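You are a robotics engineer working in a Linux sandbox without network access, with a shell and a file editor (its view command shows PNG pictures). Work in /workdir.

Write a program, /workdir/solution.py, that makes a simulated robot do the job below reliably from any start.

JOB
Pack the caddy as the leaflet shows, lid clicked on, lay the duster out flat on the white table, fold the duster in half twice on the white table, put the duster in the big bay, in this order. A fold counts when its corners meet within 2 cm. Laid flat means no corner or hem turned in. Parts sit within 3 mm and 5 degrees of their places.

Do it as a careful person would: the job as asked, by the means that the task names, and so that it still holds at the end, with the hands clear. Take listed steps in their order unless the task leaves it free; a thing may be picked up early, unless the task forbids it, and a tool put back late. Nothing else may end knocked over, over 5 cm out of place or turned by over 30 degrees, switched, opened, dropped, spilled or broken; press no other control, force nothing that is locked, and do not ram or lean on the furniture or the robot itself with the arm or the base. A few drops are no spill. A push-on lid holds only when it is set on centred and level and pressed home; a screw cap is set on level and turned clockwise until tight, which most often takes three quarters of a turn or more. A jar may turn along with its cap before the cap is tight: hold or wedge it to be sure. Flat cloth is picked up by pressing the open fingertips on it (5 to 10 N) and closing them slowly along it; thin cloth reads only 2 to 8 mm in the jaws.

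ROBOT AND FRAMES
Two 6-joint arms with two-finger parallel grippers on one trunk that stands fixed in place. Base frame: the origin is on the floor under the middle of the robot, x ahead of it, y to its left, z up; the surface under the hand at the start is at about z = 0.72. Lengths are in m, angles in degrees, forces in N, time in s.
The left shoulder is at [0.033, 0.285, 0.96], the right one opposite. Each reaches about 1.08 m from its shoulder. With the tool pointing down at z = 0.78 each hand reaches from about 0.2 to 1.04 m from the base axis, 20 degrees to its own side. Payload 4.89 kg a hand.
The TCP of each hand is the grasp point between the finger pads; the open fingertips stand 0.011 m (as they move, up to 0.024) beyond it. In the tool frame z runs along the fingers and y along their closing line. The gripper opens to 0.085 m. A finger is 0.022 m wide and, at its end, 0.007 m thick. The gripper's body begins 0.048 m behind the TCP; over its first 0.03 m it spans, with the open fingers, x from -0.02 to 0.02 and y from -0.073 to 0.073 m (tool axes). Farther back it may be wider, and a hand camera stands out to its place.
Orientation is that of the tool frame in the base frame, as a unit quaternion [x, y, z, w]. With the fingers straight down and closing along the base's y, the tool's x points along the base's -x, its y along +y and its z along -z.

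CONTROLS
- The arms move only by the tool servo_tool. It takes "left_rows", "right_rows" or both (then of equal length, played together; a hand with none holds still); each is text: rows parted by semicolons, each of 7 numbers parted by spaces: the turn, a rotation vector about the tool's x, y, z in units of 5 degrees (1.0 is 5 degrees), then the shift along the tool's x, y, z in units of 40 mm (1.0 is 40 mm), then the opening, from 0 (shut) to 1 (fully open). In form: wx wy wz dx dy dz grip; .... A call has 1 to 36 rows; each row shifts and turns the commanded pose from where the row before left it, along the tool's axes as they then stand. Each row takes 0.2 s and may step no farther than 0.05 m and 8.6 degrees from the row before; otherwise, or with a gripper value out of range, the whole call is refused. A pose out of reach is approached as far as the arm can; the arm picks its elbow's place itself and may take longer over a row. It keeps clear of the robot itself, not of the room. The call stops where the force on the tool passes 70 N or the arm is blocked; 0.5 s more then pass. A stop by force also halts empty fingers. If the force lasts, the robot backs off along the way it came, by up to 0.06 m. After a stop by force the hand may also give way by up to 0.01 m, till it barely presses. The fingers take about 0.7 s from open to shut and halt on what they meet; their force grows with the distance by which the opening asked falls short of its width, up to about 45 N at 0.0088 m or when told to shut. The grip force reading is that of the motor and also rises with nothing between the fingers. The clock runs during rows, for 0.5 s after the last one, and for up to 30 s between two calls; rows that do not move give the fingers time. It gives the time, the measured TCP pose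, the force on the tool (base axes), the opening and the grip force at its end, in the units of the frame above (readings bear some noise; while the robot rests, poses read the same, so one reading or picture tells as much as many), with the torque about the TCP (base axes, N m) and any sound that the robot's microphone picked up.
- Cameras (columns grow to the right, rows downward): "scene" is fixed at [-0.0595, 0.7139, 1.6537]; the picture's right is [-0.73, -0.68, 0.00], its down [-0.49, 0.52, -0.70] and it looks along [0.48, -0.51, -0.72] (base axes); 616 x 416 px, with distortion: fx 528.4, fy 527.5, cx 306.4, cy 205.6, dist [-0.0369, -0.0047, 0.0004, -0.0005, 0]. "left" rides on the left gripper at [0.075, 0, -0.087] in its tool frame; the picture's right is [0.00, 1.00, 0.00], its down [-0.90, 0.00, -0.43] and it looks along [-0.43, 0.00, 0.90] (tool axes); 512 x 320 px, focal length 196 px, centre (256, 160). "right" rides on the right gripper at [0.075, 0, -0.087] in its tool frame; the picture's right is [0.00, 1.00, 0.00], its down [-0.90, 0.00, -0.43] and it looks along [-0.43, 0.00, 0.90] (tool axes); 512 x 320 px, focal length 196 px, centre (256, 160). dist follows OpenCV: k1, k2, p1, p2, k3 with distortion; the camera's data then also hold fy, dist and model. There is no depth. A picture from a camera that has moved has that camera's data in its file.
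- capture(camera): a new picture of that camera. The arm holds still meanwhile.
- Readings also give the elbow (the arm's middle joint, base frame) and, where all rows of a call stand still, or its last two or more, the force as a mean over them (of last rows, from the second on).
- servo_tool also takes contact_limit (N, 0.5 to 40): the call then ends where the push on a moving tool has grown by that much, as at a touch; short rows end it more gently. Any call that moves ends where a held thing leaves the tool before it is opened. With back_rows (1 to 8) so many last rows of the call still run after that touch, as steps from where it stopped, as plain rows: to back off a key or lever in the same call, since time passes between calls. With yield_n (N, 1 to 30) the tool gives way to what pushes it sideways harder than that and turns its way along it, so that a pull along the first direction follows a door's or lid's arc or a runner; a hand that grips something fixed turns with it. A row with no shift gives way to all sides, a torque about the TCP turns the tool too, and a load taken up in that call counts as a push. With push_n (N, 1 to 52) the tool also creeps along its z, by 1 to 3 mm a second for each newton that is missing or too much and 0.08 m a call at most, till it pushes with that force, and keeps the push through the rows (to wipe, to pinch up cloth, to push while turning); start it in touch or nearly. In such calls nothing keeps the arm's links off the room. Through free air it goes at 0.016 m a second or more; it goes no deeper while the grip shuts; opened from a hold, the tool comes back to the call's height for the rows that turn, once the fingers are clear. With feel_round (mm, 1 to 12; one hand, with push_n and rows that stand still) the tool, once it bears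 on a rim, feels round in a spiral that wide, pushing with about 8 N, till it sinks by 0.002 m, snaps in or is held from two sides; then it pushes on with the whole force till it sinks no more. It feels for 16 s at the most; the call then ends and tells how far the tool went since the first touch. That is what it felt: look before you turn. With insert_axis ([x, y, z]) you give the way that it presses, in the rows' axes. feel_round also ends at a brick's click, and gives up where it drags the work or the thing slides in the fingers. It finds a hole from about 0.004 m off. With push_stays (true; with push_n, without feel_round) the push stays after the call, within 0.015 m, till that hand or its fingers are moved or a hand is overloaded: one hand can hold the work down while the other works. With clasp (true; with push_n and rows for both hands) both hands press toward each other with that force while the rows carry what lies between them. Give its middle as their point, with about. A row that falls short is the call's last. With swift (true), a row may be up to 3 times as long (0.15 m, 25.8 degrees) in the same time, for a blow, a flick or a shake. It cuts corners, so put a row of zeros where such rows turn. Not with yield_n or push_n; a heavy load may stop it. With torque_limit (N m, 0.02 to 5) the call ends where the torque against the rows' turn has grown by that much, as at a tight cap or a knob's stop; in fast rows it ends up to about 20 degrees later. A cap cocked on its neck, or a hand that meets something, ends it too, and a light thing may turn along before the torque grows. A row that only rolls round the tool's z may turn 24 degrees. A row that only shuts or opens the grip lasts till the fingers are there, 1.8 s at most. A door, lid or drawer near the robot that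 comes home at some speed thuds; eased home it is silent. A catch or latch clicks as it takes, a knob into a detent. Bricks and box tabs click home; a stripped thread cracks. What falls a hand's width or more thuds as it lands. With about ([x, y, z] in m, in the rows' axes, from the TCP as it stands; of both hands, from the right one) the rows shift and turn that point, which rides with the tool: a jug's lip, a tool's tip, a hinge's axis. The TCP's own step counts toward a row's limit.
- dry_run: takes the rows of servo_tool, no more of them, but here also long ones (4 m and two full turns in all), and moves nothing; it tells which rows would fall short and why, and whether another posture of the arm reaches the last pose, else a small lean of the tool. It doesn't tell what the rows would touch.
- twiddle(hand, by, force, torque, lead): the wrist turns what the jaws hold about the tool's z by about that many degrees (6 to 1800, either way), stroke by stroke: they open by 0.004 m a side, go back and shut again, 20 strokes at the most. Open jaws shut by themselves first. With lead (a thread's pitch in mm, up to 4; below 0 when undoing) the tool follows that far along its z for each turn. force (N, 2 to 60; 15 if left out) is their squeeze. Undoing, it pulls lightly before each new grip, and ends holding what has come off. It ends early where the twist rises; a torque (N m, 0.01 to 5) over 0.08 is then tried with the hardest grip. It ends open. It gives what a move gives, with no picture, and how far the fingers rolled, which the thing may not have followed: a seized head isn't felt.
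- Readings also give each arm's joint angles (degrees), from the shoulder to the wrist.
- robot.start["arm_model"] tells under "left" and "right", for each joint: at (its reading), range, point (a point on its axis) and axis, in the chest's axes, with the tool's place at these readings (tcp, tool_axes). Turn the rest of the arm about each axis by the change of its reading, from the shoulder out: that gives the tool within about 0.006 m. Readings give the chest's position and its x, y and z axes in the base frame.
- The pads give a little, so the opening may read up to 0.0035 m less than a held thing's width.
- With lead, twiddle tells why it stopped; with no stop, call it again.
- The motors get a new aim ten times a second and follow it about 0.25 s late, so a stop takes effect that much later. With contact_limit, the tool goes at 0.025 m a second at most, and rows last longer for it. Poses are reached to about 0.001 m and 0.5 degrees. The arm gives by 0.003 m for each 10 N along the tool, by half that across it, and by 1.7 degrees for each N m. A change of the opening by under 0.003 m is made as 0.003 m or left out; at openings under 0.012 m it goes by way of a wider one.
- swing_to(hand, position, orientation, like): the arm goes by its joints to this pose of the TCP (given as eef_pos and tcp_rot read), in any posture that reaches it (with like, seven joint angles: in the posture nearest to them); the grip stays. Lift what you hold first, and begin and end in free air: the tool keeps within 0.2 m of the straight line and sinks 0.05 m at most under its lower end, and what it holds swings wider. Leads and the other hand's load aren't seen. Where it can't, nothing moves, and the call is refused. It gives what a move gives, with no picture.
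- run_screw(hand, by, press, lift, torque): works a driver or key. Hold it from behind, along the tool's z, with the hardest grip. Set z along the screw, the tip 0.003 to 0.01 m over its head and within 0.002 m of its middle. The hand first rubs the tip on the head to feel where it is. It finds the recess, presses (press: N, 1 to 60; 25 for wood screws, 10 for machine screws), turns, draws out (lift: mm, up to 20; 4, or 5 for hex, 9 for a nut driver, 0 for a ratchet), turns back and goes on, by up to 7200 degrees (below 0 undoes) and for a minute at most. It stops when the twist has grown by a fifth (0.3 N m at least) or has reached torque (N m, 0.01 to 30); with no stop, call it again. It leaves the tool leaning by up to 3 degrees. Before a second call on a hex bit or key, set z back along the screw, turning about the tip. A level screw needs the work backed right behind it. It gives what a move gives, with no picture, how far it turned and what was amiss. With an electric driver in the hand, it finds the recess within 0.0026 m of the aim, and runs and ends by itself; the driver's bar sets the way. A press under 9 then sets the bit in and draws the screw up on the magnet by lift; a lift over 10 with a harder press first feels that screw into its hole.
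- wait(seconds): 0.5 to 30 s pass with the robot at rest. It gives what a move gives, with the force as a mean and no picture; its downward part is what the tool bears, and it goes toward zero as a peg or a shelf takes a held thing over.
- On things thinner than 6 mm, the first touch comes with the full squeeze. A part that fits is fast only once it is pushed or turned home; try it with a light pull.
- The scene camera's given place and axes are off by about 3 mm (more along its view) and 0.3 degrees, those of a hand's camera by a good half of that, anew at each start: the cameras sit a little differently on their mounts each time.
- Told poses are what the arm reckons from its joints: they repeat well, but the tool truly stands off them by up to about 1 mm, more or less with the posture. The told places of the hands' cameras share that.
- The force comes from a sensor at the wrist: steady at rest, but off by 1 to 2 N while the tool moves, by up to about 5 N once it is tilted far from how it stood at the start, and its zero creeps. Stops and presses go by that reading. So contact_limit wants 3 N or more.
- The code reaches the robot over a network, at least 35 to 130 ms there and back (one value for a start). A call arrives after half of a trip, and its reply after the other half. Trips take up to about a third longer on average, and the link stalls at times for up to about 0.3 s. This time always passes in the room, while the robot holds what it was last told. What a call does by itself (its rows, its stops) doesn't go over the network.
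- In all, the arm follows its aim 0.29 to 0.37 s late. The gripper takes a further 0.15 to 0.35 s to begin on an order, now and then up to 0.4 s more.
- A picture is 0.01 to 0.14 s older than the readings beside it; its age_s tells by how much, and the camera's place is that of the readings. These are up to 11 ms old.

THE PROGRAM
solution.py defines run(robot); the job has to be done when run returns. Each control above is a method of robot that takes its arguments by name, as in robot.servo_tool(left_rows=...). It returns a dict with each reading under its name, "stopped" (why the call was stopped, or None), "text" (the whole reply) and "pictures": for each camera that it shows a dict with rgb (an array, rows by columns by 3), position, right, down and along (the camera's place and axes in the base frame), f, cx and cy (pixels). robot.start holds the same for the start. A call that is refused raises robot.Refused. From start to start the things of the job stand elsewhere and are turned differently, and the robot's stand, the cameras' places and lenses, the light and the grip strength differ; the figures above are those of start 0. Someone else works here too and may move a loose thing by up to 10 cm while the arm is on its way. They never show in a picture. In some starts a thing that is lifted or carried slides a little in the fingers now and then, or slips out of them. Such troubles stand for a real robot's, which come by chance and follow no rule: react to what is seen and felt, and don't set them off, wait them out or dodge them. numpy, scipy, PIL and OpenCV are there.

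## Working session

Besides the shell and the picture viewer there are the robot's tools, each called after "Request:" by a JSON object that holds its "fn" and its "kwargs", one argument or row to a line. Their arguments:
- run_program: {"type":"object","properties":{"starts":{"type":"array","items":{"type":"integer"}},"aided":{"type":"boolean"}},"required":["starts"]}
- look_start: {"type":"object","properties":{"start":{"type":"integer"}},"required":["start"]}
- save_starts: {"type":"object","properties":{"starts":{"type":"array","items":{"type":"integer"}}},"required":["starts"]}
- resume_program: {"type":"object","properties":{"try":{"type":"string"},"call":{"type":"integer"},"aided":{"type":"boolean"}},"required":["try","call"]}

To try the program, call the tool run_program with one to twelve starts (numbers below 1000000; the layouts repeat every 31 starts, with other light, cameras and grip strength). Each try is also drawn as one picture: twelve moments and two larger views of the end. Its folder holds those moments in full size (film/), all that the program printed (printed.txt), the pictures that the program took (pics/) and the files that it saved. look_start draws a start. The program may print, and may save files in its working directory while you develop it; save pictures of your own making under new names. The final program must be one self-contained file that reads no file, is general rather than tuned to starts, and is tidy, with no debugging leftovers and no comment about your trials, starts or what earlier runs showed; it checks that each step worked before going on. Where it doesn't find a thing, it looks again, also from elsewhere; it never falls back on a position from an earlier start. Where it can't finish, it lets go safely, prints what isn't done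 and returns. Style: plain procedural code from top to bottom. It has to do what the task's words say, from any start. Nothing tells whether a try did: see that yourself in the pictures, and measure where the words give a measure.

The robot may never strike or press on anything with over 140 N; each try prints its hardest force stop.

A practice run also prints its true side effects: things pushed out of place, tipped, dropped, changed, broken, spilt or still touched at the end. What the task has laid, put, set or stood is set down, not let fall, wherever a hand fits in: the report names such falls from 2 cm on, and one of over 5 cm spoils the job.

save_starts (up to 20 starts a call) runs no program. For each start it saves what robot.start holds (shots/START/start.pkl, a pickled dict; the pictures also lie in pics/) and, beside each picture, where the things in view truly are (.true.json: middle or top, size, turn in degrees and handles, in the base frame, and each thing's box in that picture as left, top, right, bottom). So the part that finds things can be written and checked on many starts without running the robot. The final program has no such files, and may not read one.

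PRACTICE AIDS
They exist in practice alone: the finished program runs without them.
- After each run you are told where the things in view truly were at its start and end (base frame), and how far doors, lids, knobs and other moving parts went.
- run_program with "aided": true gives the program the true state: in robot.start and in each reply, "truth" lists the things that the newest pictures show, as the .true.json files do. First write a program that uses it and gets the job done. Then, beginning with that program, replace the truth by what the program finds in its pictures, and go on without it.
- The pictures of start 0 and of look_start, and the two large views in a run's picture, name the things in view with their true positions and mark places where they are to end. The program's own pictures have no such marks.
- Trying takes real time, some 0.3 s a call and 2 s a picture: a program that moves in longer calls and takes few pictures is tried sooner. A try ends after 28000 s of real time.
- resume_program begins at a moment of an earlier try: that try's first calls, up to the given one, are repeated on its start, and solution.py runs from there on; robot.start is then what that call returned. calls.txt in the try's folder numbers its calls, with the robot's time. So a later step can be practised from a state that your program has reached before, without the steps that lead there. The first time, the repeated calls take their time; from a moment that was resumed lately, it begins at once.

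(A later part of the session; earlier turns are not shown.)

```bash
cd /workdir; cat src/f_duster.py
```

```text
# ---------------------------------------------------------------- pinching cloth
# A grip tells where the inner finger pins the cloth ("at"), which way the outer one stands ("out"), how far
# from it ("gap") and how much lower ("step"). The outer finger then ploughs the edge up against the inner one.

BITE = 0.045
INSET = 0.019
LAYER = 0.0009


def edge_grip(edge, out, layers, overhang=0.012):
    """A grip on an edge. With an overhang below zero both fingers stand on the cloth and take its top layer only."""
    gap = min(0.08, BITE + max(overhang, 0.006))
    return {"at": edge + out * (overhang - gap), "out": out, "gap": gap, "step": LAYER * layers * (overhang > 0)}


def jaws_over(p, grip, gap, z=TABLE_Z + 0.008):
    """A hand turned as at p, open by gap, with its inner finger over the grip."""
    tilt = np.clip(math.degrees(grip["step"] / (gap + 0.007)), -6, 8)
    return tips_pose(grip["at"] + grip["out"] * gap / 2, z, p[3], p[4:] - grip["out"] * tilt, gap)


def sweep(hand, p, grip, first, last, stride):
    """The rows that change the opening while the inner finger stands still. The jaws lag the arm by a row."""
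    gaps = np.linspace(first, last, round(abs(last - first) / stride) + 1)
    off = where(hand) - jaws_over(p, grip, first)
    return [(jaws_over(p, grip, lagging) + off, gap) for lagging, gap in zip(gaps, [*gaps[1:], last])]


def press_evenly(robot, hand, p, grip):
    """Set the open fingertips down and tilt the hand till both bear. Gives the grip with that step."""
    gap, start = grip["gap"], jaws_over(p, grip, grip["gap"])
    go(robot, {hand: [raised(start, 0.03), start]}, opening=gap, speed=0.15, rest=1)
    unloaded = np.array([force(hand), now[hand + "_torque"]])
    path = [(start, gap)] * 6
    for _ in range(7):
        play(robot, {hand: path}, push_n=8, push_stays=True)
        push, torque = np.array([force(hand), now[hand + "_torque"]]) - unloaded
        torque -= np.cross(tips(hand) - where(hand)[:3], push)
        outer_share = 0.5 - torque[:2] @ leftward(grip["out"]) / max(push[2], 4.0) / (gap + 0.007)
        log("SHARE", hand, grip["step"], outer_share, push, tips(hand)[2] - TABLE_Z)  # dev
        if 0.15 < outer_share < 0.85:
            break
        tilted = dict(grip, step=grip["step"] + (0.001 if outer_share < 0.5 else -0.0007))
        path, grip = [(where(hand) + jaws_over(p, tilted, gap) - jaws_over(p, grip, gap), gap)] * 3, tilted
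    return grip


def pinch(robot, hand, p, grip):
    """Pinch the cloth at a grip. Tells whether any is between the jaws."""
    grip = press_evenly(robot, hand, p, grip)
    play(robot, {hand: sweep(hand, p, grip, grip["gap"], 0.0, 0.004)}, push_n=8)
    move(robot, {hand: tips_pose(grip["at"], max(TABLE_Z + 0.008, tips(hand)[2] + 0.003), p[3], p[4:], 0.0)}, opening=0.0, rest=1)
    log("PINCH", hand, grip["gap"], grip["step"], p[4:], width(hand)); snap(robot, hand)  # dev
    return width(hand) > 0.0008


def stroke_flat(robot, hand, p, grip, floor):
    """Set the shut fingertips down and open them: one pins the cloth and the other strokes it outward."""
    start = jaws_over(p, dict(grip, step=0.0), 0.0, floor + 0.009)
    go(robot, {hand: [at_height(start, where(hand)[2]), start]}, opening=0.0, speed=0.12)
    play(robot, {hand: [(start, 0.0)] * 3 + [(q - where(hand) + start, gap) for q, gap in sweep(hand, p, grip, 0.0, grip["gap"], 0.007)]}, push_n=STROKE_PUSH)
    move(robot, {hand: leaned_to_reach(hand, raised(where(hand), 0.05))})


# ---------------------------------------------------------------- laying cloth
# A lay takes one grip a hand and carries the cloth along a route till the grips' middle is at a goal.
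# Each station of the route gives the share of the way and of the spin, a distance back from there and a height.
# The cloth trails under the outer fingers, so that the pinched edge falls forward when it is let go.

def hanging_route(hang, run):
    top = hang + 0.025
    return [(0.0, 0.0, 0.8 * top), (0.34, 0.34 * run, top), (0.67, 0.67 * run, top), (1.0, run, top), (1.0, 0.65 * run, 0.75 * top)]


def stroke_way(lay, hand):
    out = spun(lay["grips"][hand]["out"], lay["spin"])
    return out * math.copysign(1.0, out @ lay["way"])


def lay_poses(lay, share=1.0, back=0.0, height=0.008):
    """The hands' poses at a station; near the floor their fingertips are level, and a pose out of reach is None."""
    middle, poses = lay["middle"] + (lay["goal"] - lay["middle"]) * share - lay["way"] * back, {}
    for hand, offset in lay["offsets"].items():
        offset = spun(offset, lay["spin"] * share)
        spot, lean = (middle + offset, lay["floor"] + height, lay["poses"][hand][3] + lay["spin"] * share), -unit(offset) * lay["apart"]
        if height < 0.02:
            poses[hand] = level_pose(hand, *spot, 0.0, lean, stroke_way(lay, hand) * 0.025)
        else:
            p = tips_pose(*spot, leaned_to_reach(hand, tips_pose(*spot, lean, 0.0))[4:], 0.0)
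            poses[hand] = p if reachable(hand, p) else None
    return poses


def stations_of(lay):
    """The poses at all the stations of a lay, or None if any is out of reach."""
    stations = [lay_poses(lay, *station) for station in lay["route"] + [(1.0, 0.014, 0.016), (1.0, 0.0, 0.008)]]
    return stations if all(p is not None for station in stations for p in station.values()) else None


def span_of(lay):
    return 2 * max(map(length, lay["offsets"].values()))


def with_span(lay, span):
    return dict(lay, offsets={hand: unit(offset) * span / 2 for hand, offset in lay["offsets"].items()})


def on_clear_table(places):
    return grid_sample(*now["clear"], places).min() > 0.5


def hands_clear(poses, gap, beside=()):
    """Whether hands at these poses are clear of the things on the table and of each other."""
    balls = [gripper_balls(p, gap) for p in poses.values()]
    if len(balls) == 2:
        (left, left_radii), (right, right_radii) = balls
        if (np.linalg.norm(left[:, None] - right, axis=2) - left_radii[:, None] - right_radii).min() < 0.012:
            return False
    return all(clearance(*hand, beside) > 0.006 for hand in balls)


def plan_lay(grips, spin, way, goal, route, **details):
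    """Plan a lay that turns the cloth by spin and ends going along way. Gives None where the arms cannot do it."""
    middle = np.mean([grip["at"] for grip in grips.values()], axis=0)
    offsets = {hand: grip["at"] - middle for hand, grip in grips.items()}
    lay = {"grips": grips, "middle": middle, "offsets": offsets, "spin": wrap(spin), "way": way, "goal": goal, "route": route,
           "floor": TABLE_Z, "into": (), "apart": 0.0, "stroke": 0.07, "poses": {}, "cost": 0.0, **details}
    if len(grips) == 2:
        line = wrap(heading(offsets["left"]) - 90)
        if abs(line) > 110 or abs(line + lay["spin"]) > 110:
            return None
        lay["apart"], lay["cost"] = float(np.clip((0.22 - span_of(lay)) * 100, 0, 8)), abs(line) / 90
    for hand, grip in grips.items():
        options = []
        for yaw in wrap(heading(grip["out"]) - 90, 180) + np.array([-180, 0, 180]):
            start = level_pose(hand, grip["at"], TABLE_Z + 0.008, yaw, 0.0, -unit(offsets[hand]) * lay["apart"], grip["out"] * grip["gap"] * 0.6)
            end = None if start is None else lay_poses(dict(lay, poses={hand: start}, offsets={hand: offsets[hand]}))[hand]
            if end is not None and toward(yaw) @ offsets[hand] <= max(0.0, span_of(lay) - 0.1):
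                options.append((max(abs(yaw), abs(end[3])) / 180 + (length(start[4:]) + length(end[4:])) / 25, start))
        if not options or not on_clear_table([grip["at"], grip["at"] + grip["out"] * (grip["gap"] + 0.006)]):
            return None
        cost, lay["poses"][hand] = min(options, key=lambda option: option[0])
        lay["cost"] += cost
    stations = stations_of(lay)
    opened = {hand: jaws_over(p, grips[hand], grips[hand]["gap"]) for hand, p in lay["poses"].items()}
    if stations and hands_clear(opened, BITE + 0.02) and all(hands_clear(station, 0.03, lay["into"]) for station in stations):
        return lay
    return None


def routes_of(stations):
    return {hand: [station[hand] for station in stations] for hand in stations[0]}


def approach(poses):
    """The stations that bring the hands over these poses; an idle hand goes to rest."""
    return [{hand: leaned_to_reach(hand, at_height(where(hand), max(0.92, where(hand)[2]))) for hand in HANDS},
            {hand: leaned_to_reach(hand, at_height(poses[hand], 0.92)) if hand in poses else rest_pose(hand) for hand in HANDS},
            {hand: raised(poses[hand], 0.05) if hand in poses else rest_pose(hand) for hand in HANDS}]


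def arms_can(robot, lay):
    """Ask the robot whether its arms get through all the stations of a lay."""
    rows = {}
    for hand in HANDS:
        route = [station.get(hand, rest_pose(hand)) for station in approach(lay["poses"]) + [lay["poses"]] + stations_of(lay)]
        route = [where(hand)] + [p for a, b in zip(route, route[1:]) for p in (a, (a + b) / 2)] + route[-1:]
        rows[hand + "_rows"] = ";".join(row_text(a, b, 0.04) for a, b in zip(route, route[1:]))
    try:
        return "fall short" not in robot.dry_run(**rows)["text"]
    except robot.Refused:
        return False


def take_hold(robot, lays):
    """Pinch the cloth for the cheapest of these lays that the arms can do, and give that lay."""
    lays = sorted((lay for lay in lays if lay), key=lambda lay: lay["cost"])
    lay = next((lay for lay in lays[:14] if arms_can(robot, lay)), None)
    if lay is None:
        raise Trouble("the duster is out of reach")
    log_lay(lay)  # dev
    now["opening"].update({hand: grip["gap"] for hand, grip in lay["grips"].items()})
    go(robot, routes_of(approach(lay["poses"])))
    for hand, grip in lay["grips"].items():
        if not pinch(robot, hand, lay["poses"][hand], grip):
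            raise Trouble("the pinch did not take")
    return lay


def carry_through(robot, stations, speed=0.15):
    go(robot, routes_of(stations), speed=speed, rest=2)
    if min(width(hand) for hand in stations[0]) < 0.0005:
        raise Trouble("the duster slipped")


def let_go(robot, lay):
    """Open the jaws forward, lift them off, and stroke each pinched edge flat."""
    ends = {hand: where(hand) for hand in lay["grips"]}
    strokes = {hand: {"at": tips(hand)[:2], "out": stroke_way(lay, hand), "gap": lay["stroke"], "step": 0.0} for hand in ends}
    for hand in ends: snap(robot, hand)  # dev
    play(robot, {hand: sweep(hand, p, strokes[hand], 0.0, 0.04, 0.008) for hand, p in ends.items()})
    move(robot, {hand: leaned_to_reach(hand, raised(where(hand), 0.05)) for hand in ends})
    set_jaws(robot, ends, 0.0)
    for hand in ends: snap(robot, hand)  # dev
    for hand, stroke in strokes.items():
        stroke_flat(robot, hand, ends[hand], dict(stroke, at=stroke["at"] - stroke["out"] * STROKE_BACK, step=STROKE_STEP), lay["floor"])
        snap(robot, hand)  # dev


def drop_everything(robot):
    """Put down whatever cloth is held, and lift the hands."""
    holding = [hand for hand in HANDS if 0.0005 < width(hand) and now["opening"][hand] < 0.001]
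    if any(tips(hand)[2] > TABLE_Z + 0.04 for hand in holding):
        way = now["spot"] - np.mean([tips(hand)[:2] for hand in holding], axis=0)
        routes = {hand: [where(hand), leaned_to_reach(hand, shifted(where(hand), way))] if hand in holding else
                  [leaned_to_reach(hand, at_height(where(hand), max(0.92, where(hand)[2]))), rest_pose(hand)] for hand in HANDS}
        move(robot, routes, speed=0.15)
        move(robot, {hand: raised(where(hand), min(0.0, TABLE_Z + 0.015 - tips(hand)[2])) for hand in holding}, speed=0.15)
        now["duster"] = now["spot"]
    set_jaws(robot, HANDS, 0.06, 2)
    move(robot, {hand: leaned_to_reach(hand, at_height(where(hand), max(0.86, where(hand)[2]))) for hand in HANDS})


# ---------------------------------------------------------------- laying the duster out

def overhead(robot, spot, height=0.5, yaw=0.0):
    routes = {"left": rest_pose("left"), "right": viewpoint("right", spot, height, yaw)}
    go(robot, {hand: [leaned_to_reach(hand, at_height(where(hand), max(where(hand)[2], 0.92))), p] for hand, p in routes.items()},
       opening=FULL_OPEN, rest=1)
    return snap(robot, "right")


def find_work_spot(robot):
    """Note where the white table is clear, and the middle of a clear stretch that is as near to both arms as can be."""
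    caddy = now["places"]["caddy"][:2]
    grid = make_grid(caddy + [-0.45, -1.0], caddy + [0.55, -0.13], 0.005)
    clear = np.zeros(grid["shape"], bool)
    for ahead in (-0.08, 0.16):
        colour, seen = from_above(overhead(robot, caddy + [ahead, -0.46]), grid, TABLE_Z)
        white = (np.abs(depth_and_hue(colour)[0]) < 0.13) & (colour.mean(-1) > 0.45)
        clear |= seen & (white | ndimage.binary_dilation(yellowness(colour) > 0.5, iterations=3))
    clear = ndimage.binary_fill_holes(clear) & ~ndimage.binary_opening(~clear, iterations=2)
    now["heap"], now["clear"] = None, (grid, clear)
    for room in ((84, 88), (80, 80), (72, 72)):
        spots = grid_places(grid)[ndimage.minimum_filter(clear, room, mode="constant")]
        if len(spots):
            now["spot"] = now["duster"] = spots[np.argmin(np.linalg.norm(spots - [0.47, 0.1], axis=1))]
            log("SPOT", now["spot"], now["spot"] - TRUTH.get("white table", {"top": [0, 0]})["top"][:2], room)  # dev
            return
    raise Trouble("there is no room on the table for the duster")


def shows_whole(view, outline):
    rim = with_height(outline + 0.008 * np.array([unit(point) for point in outline - outline.mean(0)]), CLOTH_Z)
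    return sample(view["free"], project(view, rim)).min() > 0.99


def look_at_duster(robot, yaw=0.0):
    """The duster's outline, seen whole from above if that can be had."""
    outline = None
    for height in (0.49, 0.52, 0.6):
        view = overhead(robot, now["duster"], height, yaw)
        outline = duster_outline([view], now["duster"], 0.45)
        if outline is not None:
            now["duster"] = (outline.min(0) + outline.max(0)) / 2
            if shows_whole(view, outline):
                break
    if outline is None:
        raise Trouble("the duster is not to be seen")
    return outline


def corner_doubt(corner):
    """Near 0 for a clean corner of the duster; larger where it looks more like the end of a fold."""
    return abs(corner["angle"] - 90) / 20 + corner["blunt"] / 0.004 + corner["crooked"] / 0.002


def outline_grip(outline, near, out, top_only):
    """A grip where a line through `near` along `out` leaves the outline."""
    aside, ahead = np.abs((outline - near) @ leftward(out)), (outline - near) @ out
    edge, farthest = [ahead[(aside < half) & (np.abs(ahead) < 0.07)].max(initial=-0.02) for half in (0.0015, 0.012)]
    return edge_grip(near + out * edge, out, 1, -0.012 if top_only else farthest - edge + 0.01)


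def hem_ends(outline, corner, way):
    """From a corner, the point of the outline that is farthest along one of its hems, and how good a line the two make."""
    walk = outline[(corner["index"] + way * np.arange(min(480, len(outline) * 2 // 3))) % len(outline)]
    along = fit_line(walk[4:max(60, int(1000 * corner["hems"][way < 0]))])[1]
    forward, inward = (walk - corner["point"]) @ along, (walk - corner["point"]) @ leftward(along) * way
    worth = np.where(np.hypot(forward, inward) < DUSTER_SIDE + 0.012, forward - np.abs(inward), -1.0)
    worth += 0.5 * np.minimum.accumulate(np.minimum(0.0, inward + 0.01 + 0.08 * forward))
    best = int(np.argmax(worth))
    return walk[best], float(worth[best])


def opening_lays(outline, top_only):
    """Two-handed lays by a corner and a point as far as can be along one of its hems."""
    lays, corners = [], outline_corners(outline)
    for corner in corners:
        for side in (1, -1):
            end, worth = hem_ends(outline, corner, side)
            along, whole = unit(end - corner["point"]), worth > 0.28
            out = -side * leftward(along)
            if not whole and any(other["angle"] < 110 and length(other["point"] - end) < 0.03 for other in corners):
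                end = end - along * 0.03
            cost = corner_doubt(corner) + (DUSTER_SIDE - worth) / 0.05
            cost += 2.5 * all(any(length(point - held) < 0.08 for held in now["held"]) for point in (end, corner["point"]))
            if length(end - corner["point"]) < 0.17 or cost > 11:
                continue
            grips = [outline_grip(outline, point, out, top_only) for point in (corner["point"] + along * INSET, end - along * INSET)]
            for left, right in (grips, grips[::-1]):
                ahead = -leftward(unit(left["at"] - right["at"]))
                way = np.array([-math.copysign(1.0, ahead @ out), 0.0])
                for shorter in (0.0, 0.04, 0.08):
                    lay = plan_lay({"left": left, "right": right}, -heading(ahead), way, now["spot"] + way * (DUSTER_SIDE / 2 - BITE),
                                   hanging_route(0.3, 0.36 - shorter), whole=whole)
                    if lay:
                        lays.append(dict(lay, cost=lay["cost"] / 3 + cost + shorter / 0.1))
                        lays[-1]["note"] = (corner_doubt(corner), worth, top_only)  # dev
                        break
    return lays


def dragging_lays(outline, top_only):
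    """One-handed lays that draw the duster out by a corner, so that the corner opposite trails free."""
    lays, way = [], np.array([0.0, -1.0])
    for corner in outline_corners(outline):
        grip = outline_grip(outline, corner["point"], corner["out"], top_only)
        for twist in (0, 45, -45, 135, -135, 180):
            lay = plan_lay({"right": grip}, heading(way) - heading(-corner["out"]) + twist, way, now["spot"] + way * 0.22, hanging_route(0.42, 0.44))
            if lay:
                jutting = length(corner["point"] - outline.mean(0))
                lays.append(dict(lay, cost=lay["cost"] / 2 + corner_doubt(corner) - jutting / 0.05 + abs(twist) / 90))
                lays[-1]["note"] = (corner_doubt(corner), twist, top_only)  # dev
    return lays


def drawn_taut(robot, lay):
    """Part the hands till the hem between them is straight. Gives the lay with the span that leaves it just slack."""
    widest = DUSTER_SIDE - 2 * INSET if lay["whole"] else 0.36
    apart = lay_poses(with_span(lay, widest), *lay["route"][3])
    if widest - span_of(lay) < 0.004 or any(p is None for p in apart.values()):
        return lay
    taut = move(robot, apart, speed=0.014, contact_limit=3)
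    span = length((tips("left") - tips("right"))[:2]) - 0.008 * bool(taut)
    log("SPAN", span_of(lay), span, taut)  # dev
    wider = dict(with_span(lay, span), goal=lay["goal"] - [0.0, max(0.0, span - 0.3) / 2])
    return wider if stations_of(wider) else lay


def hang_and_lay(robot, lay):
    lay = with_span(lay, max(0.0, span_of(lay) - 0.003))
    carry_through(robot, stations_of(lay)[:4], 0.18)
    now["duster"] = now["spot"]
    if len(lay["grips"]) == 2:
        lay = drawn_taut(robot, lay)
    carry_through(robot, stations_of(lay)[3:4])
    carry_through(robot, stations_of(lay)[4:], 0.13)
    now["held"] = [tips(hand)[:2] for hand in lay["grips"]]
    let_go(robot, lay)


def is_flat(sheet, leeway=1.0):
    return (np.abs(sheet["sides"] - DUSTER_SIDE).max() < 0.012 * leeway and sheet["corner gaps"].max() < 0.01 * leeway
            and sheet["hem gaps"].max() < 0.007 * leeway and 1 - sheet["area"] / DUSTER_SIDE ** 2 < 0.05 * leeway)


def lay_out_flat(robot):
    """Lay the duster again and again till it is flat; the longer it gets no better, the more freely the grips are chosen."""
    chance, best, stalled, dragged, now["held"] = np.random.default_rng(0), 0.0, 0, False, []
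    for count in range(ROUNDS):
        outline = look_at_duster(robot)
        sheet = fit_sheet(outline)
        log("SHEET", sheet["area"] / DUSTER_SIDE ** 2, sheet["sides"], sheet["corner gaps"], sheet["hem gaps"], true_skew(sheet))  # dev
        if is_flat(sheet):
            return
        stalled = 0 if sheet["area"] > min(best + 0.004, 0.08) else stalled + 1
        best = max(best - 0.002, sheet["area"])
        top_only, dearer = stalled % 2 == 1, 20 if dragged else 8 - min(stalled, 2)
        lays = opening_lays(outline, top_only) + [dict(lay, cost=lay["cost"] + dearer) for lay in dragging_lays(outline, top_only)]
        try:
            lay = take_hold(robot, [dict(lay, cost=lay["cost"] + chance.uniform(0, min(stalled, 4))) for lay in lays])
            dragged = len(lay["grips"]) == 1
            hang_and_lay(robot, lay)
        except Trouble as trouble:
            log("TROUBLE", trouble)  # dev
            drop_everything(robot)
    raise Trouble("the duster would not lie flat")


# ---------------------------------------------------------------- folding

def measure_sheet(robot):
    """The sheet as seen from two opposite sides, which cancels the error in how the camera sits."""
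    first, second = [fit_sheet(look_at_duster(robot, yaw)) for yaw in (-90.0, 90.0)]
    order = min((np.roll(np.arange(4), k) for k in range(4)), key=lambda order: length(first["corners"] - second["corners"][order]))
    sheet = dict(first, corners=(first["corners"] + second["corners"][order]) / 2, sides=(first["sides"] + second["sides"][order]) / 2)
    log("SHEET2", sheet["area"] / DUSTER_SIDE ** 2, sheet["sides"], sheet["corner gaps"], sheet["hem gaps"], second["middle"] - first["middle"], sheet["corners"])  # dev
    return sheet


def folding_lays(sheet, layers):
    """Lays that take two corners over onto the two opposite, if need be after drawing the whole sheet nearer.

    Of a folded sheet the open corner is pinched first; that draws the other one in a little."""
    lays, travel = [], DUSTER_SIDE - 2 * BITE
    for i in np.flatnonzero(sheet["sides"] < sheet["sides"].min() + 0.05):
        a, b, beyond_b, beyond_a = np.roll(sheet["corners"], -i, axis=0)
        out, way = -leftward(unit(b - a)), leftward(unit(beyond_b - beyond_a))
        if layers > 1 and (b - a) @ now["open sides"][0] > 0:
            a, b, beyond_b, beyond_a = b, a, beyond_a, beyond_b
        grips = [edge_grip(edge, out, layers) for edge in (a + unit(b - a) * INSET, b - unit(b - a) * (INSET + 0.003 * layers))]
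        for hands in (HANDS, HANDS[::-1]):
            for pull in (0.0, 0.04, 0.08, 0.12):
                targets = np.array([beyond_a, beyond_b]) - way * pull
                folded = np.vstack([targets, targets - way * DUSTER_SIDE / 2])
                route = [(0.0, pull - 0.01, 0.045)] * (pull > 0) + [(1.0, travel - 0.03, 0.045), (1.0, travel / 2, 0.07), (1.0, 0.07, 0.055)]
                lay = plan_lay(dict(zip(hands, grips)), heading(way) - heading(-out), way, targets.mean(0) - way * BITE, route,
                               targets=dict(zip(hands, targets)))
                if lay and on_clear_table(folded + np.sign(folded - folded.mean(0)) * 0.025):
                    remote = max(0.0, length(folded.mean(0) - now["shoulder"][PACKER][:2]) - 0.78)
                    lays.append(dict(lay, cost=lay["cost"] + pull / 0.08 + remote / 0.02 + 3 * abs(way[0]) * (layers == 1)))
                    lays[-1]["note"] = (pull, remote)  # dev
    return lays


def hem_offset(view, corner, along, out, reach):
    """How far out from a line that begins at a corner the duster's hem really runs; 0 if it does not show."""
    offsets = np.arange(-reach, reach, 0.0005)
    pixels = project(view, with_height(corner + np.linspace(0.012, 0.055, 12)[:, None, None] * along + offsets[:, None] * out, CLOTH_Z))
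    yellow, free = sample(yellowness(view["colour"]), pixels) > 0.4, sample(view["free"], pixels) > 0.99
    edges = [offsets[1:][row].max() for row in yellow[:, :-1] & ~yellow[:, 1:] & free[:, 1:] if row.any()]
    return float(np.median(edges)) if len(edges) > 5 else 0.0


def aimed(robot, lay):
    """Look at the two corners that lie ahead of the hands, and give the lay that ends on them."""
    way, ends = lay["way"], {}
    for hand, corner in lay["targets"].items():
        view, side = snap(robot, hand), unit(spun(lay["offsets"][hand], lay["spin"]))
        for along, out, reach in ((-side, way, 0.05), (-way, side, 0.03), (-side, way, 0.015)):
            corner = corner + out * hem_offset(view, corner, along, out, reach)
        log("TARGET", hand, corner, corner - lay["targets"][hand], (K()[np.argsort(np.linalg.norm(K()[:, :2] - corner, axis=1))[:2], :2] - corner) @ np.array([way, side]).T)  # dev
        ends[hand] = corner - way * (BITE + FOLD_SHORT) - side * INSET
    line = ends["left"] - ends["right"]
    better = dict(with_span(lay, min(span_of(lay), length(line))), goal=(ends["left"] + ends["right"]) / 2,
                  spin=wrap(heading(line) - heading(lay["offsets"]["left"])))
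    return better if stations_of(better) else lay


def fold_in_half(robot, sheet, layers):
    """Fold the sheet over and give it as it then lies."""
    lay = take_hold(robot, folding_lays(sheet, layers))
    lay = with_span(lay, span_of(lay) - 0.002)
    carry_through(robot, stations_of(lay)[:-2], 0.1)
    lay = aimed(robot, lay)
    carry_through(robot, stations_of(lay)[-2:], 0.06)
    let_go(robot, lay)
    now["open sides"] = now["open sides"][:layers - 1] + [lay["way"]]
    now["duster"] = lay["goal"] - lay["way"] * (DUSTER_SIDE / 4 - BITE)
    return measure_sheet(robot)


# ---------------------------------------------------------------- into the bay

def put_in_bay(robot, sheet):
    """Take the folded duster by all four hems of one side and draw it down into the bay."""
    caddy, lays = now["places"]["caddy"], []
    for a, b in zip(sheet["corners"], np.roll(sheet["corners"], -1, axis=0)):
        out = -leftward(unit(b - a))
        if max(out @ side for side in now["open sides"]) > 0.7:
            for way in (toward(caddy[2] - 90), toward(caddy[2] + 90)):
                lays.append(plan_lay({PACKER: edge_grip((a + b) / 2, out, 4)}, heading(way) - heading(-out), way,
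                                     in_base(caddy, BAY_MIDDLE) + way * (DUSTER_SIDE / 4 - BITE), hanging_route(0.17, 0.18),
                                     floor=FLOOR_Z, into=["caddy"], stroke=0.056))
    lay = take_hold(robot, lays)
    carry_through(robot, stations_of(lay)[:4])
    carry_through(robot, stations_of(lay)[4:], 0.1)
    let_go(robot, lay)
    look_over(robot, in_base(caddy, BAY_MIDDLE), 0.42)
```

```bash
cd /workdir; cat src/a_motion.py src/b_pictures.py src/e_duster_look.py
```

```text
"""Pack the polishing caddy, then lay out the duster, fold it twice and put it in the big bay."""
import math

import cv2
import numpy as np
from scipy import ndimage
from scipy.optimize import least_squares
from scipy.spatial.transform import Rotation

HANDS = ("left", "right")
SIDE = {"left": 1.0, "right": -1.0}
TABLE_Z = 0.72
FULL_OPEN = 0.085
CAMERA_ON_TOOL = np.array([0.075, 0.0, -0.087])

# What the program knows: the newest readings, what each hand was last told, and what it has seen.
now = {}


class Trouble(Exception):
    """A step that could not be done."""


# ---------------------------------------------------------------- geometry
# A pose is [x, y, z, yaw, lean x, lean y]: the TCP, the turn about the fingers' axis (0: closing
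# along the base's y), and the degrees by which the fingers point ahead and to the left of down.

def unit(v):
    v = np.asarray(v, float)
    return v / max(np.linalg.norm(v), 1e-12)


def length(v):
    return float(np.linalg.norm(v))


def heading(v):
    return math.degrees(math.atan2(v[1], v[0]))


def toward(degrees):
    return np.array([math.cos(math.radians(degrees)), math.sin(math.radians(degrees))])


def leftward(v):
    return np.array([-v[1], v[0]])


def wrap(angle, period=360.0):
    return (angle + period / 2) % period - period / 2


def turn(vector_in_degrees):
    return Rotation.from_rotvec(vector_in_degrees, degrees=True).as_matrix()


def pose(xy, z, yaw=0.0, lean=(0.0, 0.0)):
    return np.array([xy[0], xy[1], z, yaw, lean[0], lean[1]], float)


def raised(p, by):
    return p + [0, 0, by, 0, 0, 0]


def at_height(p, z):
    return raised(p, z - p[2])


def shifted(p, by):
    return p + [by[0], by[1], 0, 0, 0, 0]


def spun(v, degrees):
    v, (c, s) = np.asarray(v, float), toward(degrees)
    return np.stack([c * v[..., 0] - s * v[..., 1], s * v[..., 0] + c * v[..., 1]], -1)


def axes(p):
    return turn([p[5], -p[4], 0]) @ turn([0, 0, p[3]]) @ np.diag([-1.0, 1.0, -1.0])


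def pose_from_axes(position, frame, near_yaw):
    z = frame[:, 2]
    lean = unit(z[:2]) * math.degrees(math.atan2(length(z[:2]), -z[2]))
    upright = turn([lean[1], -lean[0], 0]).T @ frame
    return pose(position, position[2], near_yaw + wrap(heading(-upright[:, 0]) - near_yaw), lean)


def tip_length(width):
    """How far the fingertips stand beyond the TCP at an opening; they swing on an arc."""
    return math.sqrt(0.057 ** 2 - (width / 2 - 0.006) ** 2) - 0.0327


def tips_pose(xy, z, yaw, lean, gap):
    """The pose that puts the lowest edge of the fingertips at height z over xy."""
    p = pose(xy, z, yaw, lean)
    frame = axes(p)
    p[:3] -= frame[:, 2] * tip_length(gap)
    return raised(p, 0.011 * abs(frame[2, 0]) + (gap / 2 + 0.007) * abs(frame[2, 1]))


def arm_stretch(hand, p):
    """For a pose: how far the wrist is from the shoulder, and the angle of the last joint."""
    frame = axes(p)
    wrist = p[:3] - 0.242 * frame[:, 2] - now["shoulder"][hand]
    offset = math.degrees(math.asin(min(1.0, 0.134 / length(wrist[:2]))))
    ahead = toward(heading(wrist) + SIDE[hand] * offset)
    across = np.append(leftward(ahead), 0.0)
    link = unit(np.cross(frame[:, 2], across))
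    inner = wrist - 0.1 * link
    roll = math.degrees(math.atan2(-link @ frame[:, 1], -link @ frame[:, 0]))
    rough = p[3] - heading(ahead)
    return math.hypot(inner[:2] @ ahead, inner[2]), rough + wrap(roll - rough)


def reachable(hand, p):
    stretch, roll = arm_stretch(hand, p)
    return 0.165 < stretch < 0.805 and abs(roll) < 168


def outward(hand, p):
    return unit(p[:2] - now["shoulder"][hand][:2])


def leaned_to_reach(hand, p):
    """The pose, with the fingers pointing away from the shoulder or toward it as far as is needed to reach it."""
    way = outward(hand, p) * (1 if arm_stretch(hand, p)[0] > 0.5 else -1)
    for extra in range(0, 46, 3):
        leaned = np.concatenate([p[:4], p[4:] + extra * way])
        if 0.16 < arm_stretch(hand, leaned)[0] < 0.8:
            break
    return leaned


def level_poses(hand, xy, z, yaw, gap, lean=(0.0, 0.0), stroke=(0.0, 0.0), most=35):
    """The poses that have both fingertips level over xy and stay in reach through a stroke, the most upright first."""
    for extra in sorted(range(-most, most + 1, 5), key=abs):
        p = tips_pose(xy, z, yaw, np.array(lean) + toward(yaw) * extra, gap)
        if reachable(hand, p) and reachable(hand, shifted(p, stroke)):
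            yield p


def level_pose(*arguments):
    return next(level_poses(*arguments), None)


def rest_pose(hand):
    return pose([0.45, 0.45 if hand == "left" else -0.57], 1.08)


# ---------------------------------------------------------------- moving

def note(reply):
    now.update({key: value for key, value in reply.items() if key != "pictures"})
    now["clicks"] += sum(sound in line for line in reply.get("text", "").splitlines() if line.startswith("heard")
                         for sound in ("snap", "click"))
    return reply


def where(hand):
    frame = Rotation.from_quat(now[hand + "_tcp_rot"]).as_matrix()
    return pose_from_axes(np.array(now[hand + "_eef_pos"]), frame, now["yaw"][hand])


def tips(hand):
    p = where(hand)
    return p[:3] + axes(p)[:, 2] * tip_length(width(hand))


def width(hand):
    return now[hand + "_grip_width"]


def force(hand):
    return np.array(now[hand + "_force"])


def row_text(a, b, opening):
    frame = axes(a)
    spin = Rotation.from_matrix(frame.T @ axes(b)).as_rotvec(degrees=True) / 5
    shift = frame.T @ (b[:3] - a[:3]) / 0.04
    return " ".join("%.5f" % v for v in (*spin, *shift, min(1.0, max(0.0, opening / FULL_OPEN))))


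def play(robot, paths, **options):
    """Play, for each hand, a list of (pose, opening), one a row. Gives why it stopped, or None."""
    count = len(next(iter(paths.values())))
    last = {hand: where(hand) for hand in paths}
    for first in range(0, count, 36):
        rows = {}
        for hand, path in paths.items():
            texts = []
            for p, opening in path[first:first + 36]:
                texts.append(row_text(last[hand], p, opening))
                last[hand], now["opening"][hand] = p, opening
            rows[hand + "_rows"] = ";".join(texts)
        reply = note(robot.servo_tool(**rows, **options))
        for hand in paths:
            now["yaw"][hand] = (now["yaw"][hand] + last[hand][3]) / 2
            now["yaw"][hand] = where(hand)[3]
        if reply["stopped"]:
            return reply["stopped"]
    return None


def move(robot, routes, speed=0.22, rest=0, opening=None, **options):
    """Move the hands together through their lists of poses, with a soft start and end."""
    routes = {hand: np.vstack([where(hand), route]) for hand, route in routes.items()}
    cost = np.zeros(len(next(iter(routes.values()))) - 1)
    for route in routes.values():
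        legs = np.diff(route, axis=0)
        turning = np.abs(legs[:, 3]) + np.linalg.norm(legs[:, 4:], axis=1)
        cost = np.maximum(cost, np.maximum(np.linalg.norm(legs[:, :3], axis=1) / (0.2 * speed), turning / 8.3))
    marks = np.concatenate([[0.0], np.cumsum(cost + 1e-6)])
    strides = np.ones(max(1, math.ceil(marks[-1])))
    if marks[-1] > 2:
        strides = np.concatenate([[0.5], strides[1:], [0.5]])
    times = np.cumsum(np.concatenate([strides, np.zeros(rest)])) / strides.sum() * marks[-1]
    paths = {}
    for hand, route in routes.items():
        gap = now["opening"][hand] if opening is None else opening
        paths[hand] = [(p, gap) for p in np.stack([np.interp(times, marks, c) for c in route.T], 1)]
    return play(robot, paths, **options)


def miss(hand, p):
    """How far the hand is from a pose, with 1 degree counted as 1 mm."""
    error = where(hand) - p
    return max(length(error[:3]), length(error[3:]) / 1000)


def go(robot, routes, **options):
    """Move through free air and make sure that the hands got there."""
    stopped = move(robot, routes, **options)
    ends = {hand: np.atleast_2d(route)[-1] for hand, route in routes.items()}
    if not stopped and any(miss(hand, end) > 0.006 for hand, end in ends.items()):
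        stopped = move(robot, ends, **{**options, "rest": 1})
    if stopped or any(miss(hand, end) > 0.008 for hand, end in ends.items()):
        raise Trouble("the arm did not get where it was sent" + (" (%s)" % stopped if stopped else ""))


def set_jaws(robot, hands, opening, rows=1, **options):
    paths = {}
    for hand in hands:
        gaps = np.linspace(min(width(hand), FULL_OPEN), opening, rows + 1)[1:]
        paths[hand] = [(where(hand), gap) for gap in gaps]
    return play(robot, paths, **options)


def begin(robot):
    now.clear()
    now.update({"clicks": 0, "places": {}, "feet": {}, "in holder": {"brush", "stick"}, "packed": [], "jaws off": 0.0, "felt": 0.0})
    note(robot.start)
    now["mount"] = {hand: np.zeros(6) for hand in HANDS}
    now["yaw"] = {hand: 0.0 for hand in HANDS}
    now["opening"] = {hand: FULL_OPEN for hand in HANDS}
    chest = np.array(robot.start["chest position"])
    now["shoulder"] = {hand: chest + [0.06, 0.42 * SIDE[hand], 0.0] for hand in HANDS}


# ---------------------------------------------------------------- pictures

def snap(robot, hand):
    """A picture from a hand's camera, with the hand's pose and a mask of what its gripper leaves free."""
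    view = dict(robot.capture(camera=hand)["pictures"][hand])
    view["hand"], view["pose"], view["width"] = hand, where(hand), width(hand)
    view = remounted(view, now["mount"][hand])
    view["free"] = gripper_free(view)
    view["colour"] = balanced(view)
    return view


def remounted(view, error):
    """The view from a camera that sits off by this shift (m) and turn (degrees) in its own axes."""
    frame = np.stack([view["right"], view["down"], view["along"]], 1).astype(float)
    right, down, along = (frame @ turn(error[3:])).T
    return dict(view, position=view["position"] + frame @ error[:3], right=right, down=down, along=along)


def gripper_free(view):
    """Where in a hand's picture the gripper itself is not."""
    rows, columns = view["rgb"].shape[:2]
    half = view["width"] / 2
    reach = tip_length(view["width"])
    hidden = np.zeros((rows, columns), np.uint8)
    frame, tcp = axes(view["pose"]), view["pose"][:3]
    pad = [(x, y, z) for x in (-0.014, 0.014) for y in (half - 0.002, half + 0.011) for z in (reach + 0.003, -0.02)]
    link = [(x, y, z) for x in (-0.016, 0.018) for y, z in ((half - 0.003, reach - 0.03), (half + 0.022, reach - 0.026),
                                                           (0.075, -0.06), (0.012, -0.055))]
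    body = [(x, y, z) for x in (-0.03, 0.022) for y in (0.0, 0.045) for z in (-0.046, -0.06)]
    for part in (pad, link, body):
        for side in (-1, 1):
            points = project(view, tcp + (np.array(part) * [1, side, 1]) @ frame.T)
            cv2.fillConvexPoly(hidden, cv2.convexHull(np.round(points).astype(np.int32)), 1)
    return hidden == 0


def balanced(view):
    """The picture's colours, scaled so that the white table reads about (1, 1, 1)."""
    rgb = view["rgb"].astype(np.float32)
    pixels = rgb[view["free"]][::7]
    red, green, blue = pixels.T
    total = red + green + blue + 1
    pale = (np.abs((red - blue) / total - 0.04) < 0.085) & (np.abs((2 * green - red - blue) / total) < 0.05) & (blue > 70)
    if pale.mean() > 0.1:
        now["white", view["hand"]] = np.median(pixels[pale], axis=0)
    return rgb / now.get(("white", view["hand"]), np.float32([195, 183, 170]))


def project(view, points):
    """The pixels (column, row) at which points of the base frame show."""
    d = np.asarray(points, float) - view["position"]
    depth = np.maximum(d @ view["along"], 1e-3)
    return np.stack([view["f"] * (d @ view["right"]) / depth + view["cx"] - 0.5,
                     view["f"] * (d @ view["down"]) / depth + view["cy"] - 0.5], -1)


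def on_level(view, pixels, z):
    """The points at height z that show at these pixels."""
    pixels = np.asarray(pixels, float)
    rays = (view["along"] + (pixels[..., :1] + 0.5 - view["cx"]) / view["f"] * view["right"]
            + (pixels[..., 1:] + 0.5 - view["cy"]) / view["f"] * view["down"])
    return view["position"] + rays * (z - view["position"][2]) / np.minimum(rays[..., 2:], -1e-3)


def make_grid(low, high, cell):
    """A map of the table: rows run along x and columns along y."""
    shape = np.ceil((np.array(high[:2]) - low[:2]) / cell).astype(int)
    return {"low": np.array(low[:2], float), "cell": cell, "shape": tuple(shape)}


def grid_places(grid, cells=None):
    cells = np.moveaxis(np.indices(grid["shape"]), 0, -1) if cells is None else np.asarray(cells, float)
    return grid["low"] + cells * grid["cell"]


def grid_sample(grid, values, places, outside=0.0):
    cells = (np.asarray(places, float)[..., :2] - grid["low"]) / grid["cell"]
    return ndimage.map_coordinates(values.astype(np.float32), np.moveaxis(np.atleast_2d(cells), -1, 0),
                                   order=1, cval=outside)


def with_height(places, z):
    places = np.asarray(places, float)[..., :2]
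    return np.concatenate([places, np.full(places.shape[:-1] + (1,), z)], -1)


def from_above(view, grid, z):
    """A picture redrawn on a map at height z, and the cells that it really shows."""
    pixels = project(view, with_height(grid_places(grid), z)).astype(np.float32)
    colour = cv2.remap(view["colour"], pixels[..., 0], pixels[..., 1], cv2.INTER_LINEAR)
    seen = cv2.remap(view["free"].astype(np.float32), pixels[..., 0], pixels[..., 1], cv2.INTER_LINEAR) > 0.999
    return colour, seen


def viewpoint(hand, target, height, yaw=0.0, slant=0.0):
    """A pose from which the camera, this high over the target, has it in the picture's clear upper part."""
    ahead = toward(yaw)
    for back in np.arange(0.0, 0.5, 0.03):
        away = unit(np.array(target[:2]) - now["shoulder"][hand][:2])
        camera = np.append(target[:2] - ahead * height * math.tan(math.radians(slant)) - away * back, TABLE_Z + height)
        sight = np.array(target[:2]) - camera[:2]
        p = pose(camera, 0.0, yaw, unit(sight) * math.degrees(math.atan2(length(sight), height)) - 10 * ahead)
        p[:3] = camera - axes(p) @ CAMERA_ON_TOOL
        if arm_stretch(hand, p)[0] < 0.8:
            break
    return p


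# ---------------------------------------------------------------- seeing the duster

DUSTER_SIDE = 0.33
CLOTH_Z = TABLE_Z + 0.002


def yellowness(colour):
    """About 0 on the table and 1 on the duster."""
    red, green, blue = np.moveaxis(colour, -1, 0)
    depth = (green - blue) / (green + blue + 0.05)
    hue = (red - green) / np.maximum(red - blue, 0.02)
    return np.clip(depth / 0.6, 0, 1) * np.clip((0.5 - hue) / 0.1, 0, 1)


def duster_outline(views, middle, half=0.36, z=CLOTH_Z, enough=0.4):
    """The duster's outline on the table as points 1 mm apart, anticlockwise; None if it does not show."""
    grid = make_grid(middle - half, middle + half, 0.001)
    least, seen = np.ones(grid["shape"], np.float32), np.zeros(grid["shape"], bool)
    for view in views:
        colour, shown = from_above(view, grid, z)
        least = np.where(shown, np.minimum(least, yellowness(colour)), least)
        seen |= shown
    mask = (cv2.GaussianBlur(least * seen, (0, 0), 1.0) > enough).astype(np.uint8)
    contours = cv2.findContours(mask, cv2.RETR_EXTERNAL, cv2.CHAIN_APPROX_NONE)[0]
    if not contours or max(map(cv2.contourArea, contours)) < 5000:
        return None
    contour = max(contours, key=cv2.contourArea)
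    points = ndimage.gaussian_filter1d(grid_places(grid, contour[:, 0, ::-1]), 1.5, axis=0, mode="wrap")
    points = points if signed_area(points) > 0 else points[::-1]
    closed = np.vstack([points, points[:1]])
    run = np.concatenate([[0], np.cumsum(np.linalg.norm(np.diff(closed, axis=0), axis=1))])
    return np.stack([np.interp(np.arange(0, run[-1], 0.001), run, c) for c in closed.T], 1)


def signed_area(points):
    following = np.roll(points, -1, axis=0)
    return 0.5 * float(np.sum(points[:, 0] * following[:, 1] - points[:, 1] * following[:, 0]))


def fit_line(points):
    """A line's middle, its direction from the first point to the last, and the worst misfit."""
    middle = points.mean(0)
    direction = np.linalg.svd(points - middle, full_matrices=False)[2][0]
    direction = direction * np.sign(direction @ (points[-1] - points[0]))
    return middle, direction, float(np.abs((points - middle) @ leftward(direction)).max())


def crossing(a, along_a, b, along_b):
    return a + along_a * ((b - a) @ leftward(along_b)) / (along_a @ leftward(along_b))


def outline_corners(outline):
    """The outline's points that jut out, each with its angle, its bluntness and its two hems."""
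    count = len(outline)
    before, after = np.roll(outline, 16, axis=0) - outline, np.roll(outline, -16, axis=0) - outline
    angles = np.degrees(np.arctan2(after[:, 0] * before[:, 1] - after[:, 1] * before[:, 0], (after * before).sum(1))) % 360
    corners = []
    for i in np.flatnonzero((angles == ndimage.minimum_filter1d(angles, 25, mode="wrap")) & (angles < 150)):
        sides = [outline[(i + way * np.arange(min(320, count // 2))) % count] for way in (1, -1)]
        lines = [fit_line(side[4:28]) for side in sides]
        angle = (heading(lines[1][1]) - heading(lines[0][1])) % 360
        if not 15 < angle < 160:
            continue
        tip = crossing(*lines[0][:2], *lines[1][:2])
        hems = [next((n for n in range(20, len(side), 5) if fit_line(side[4:n])[2] > 0.0025), len(side)) / 1000 for side in sides]
        corners.append({"index": i, "point": outline[i], "tip": tip, "angle": angle, "out": -unit(lines[0][1] + lines[1][1]),
                        "blunt": float(np.linalg.norm(outline - tip, axis=1).min()), "crooked": max(lines[0][2], lines[1][2]),
                        "hems": hems, "ways": [lines[0][1], lines[1][1]]})
    return corners


def fit_sheet(outline):
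    """The four-sided figure that the outline follows, and how far the cloth falls short of it."""
    box = cv2.boxPoints(cv2.minAreaRect(outline.astype(np.float32))).astype(float)
    corners = box if signed_area(box) > 0 else box[::-1]
    for band in (0.03, 0.012, 0.006):
        lines = []
        for a, b in zip(corners, np.roll(corners, -1, axis=0)):
            along, across = (outline - a) @ unit(b - a) / length(b - a), (outline - a) @ leftward(unit(b - a))
            near = (along > 0.1) & (along < 0.9) & (np.abs(across) < band)
            lines.append(fit_line(outline[near][np.argsort(along[near])])[:2] if near.sum() > 30 else (a, unit(b - a)))
        fitted = np.array([crossing(*lines[i - 1], *lines[i]) for i in range(4)])
        if np.abs(fitted - corners).max() < 0.04:
            corners = fitted
    following = np.roll(corners, -1, axis=0)
    hems = [a + np.linspace(0.15, 0.85, 30)[:, None] * (b - a) for a, b in zip(corners, following)]
    return {"corners": corners, "middle": corners.mean(0), "sides": np.linalg.norm(following - corners, axis=1),
            "area": signed_area(outline), "outline": outline,
            "tips": np.array([outline[np.argmax(outline @ out)] + 0.003 * out for out in map(unit, corners - corners.mean(0))]),
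            "corner gaps": np.array([np.linalg.norm(outline - c, axis=1).min() for c in corners]),
            "hem gaps": np.array([np.linalg.norm(outline[:, None] - hem, axis=2).min(0).max() for hem in hems])}
```

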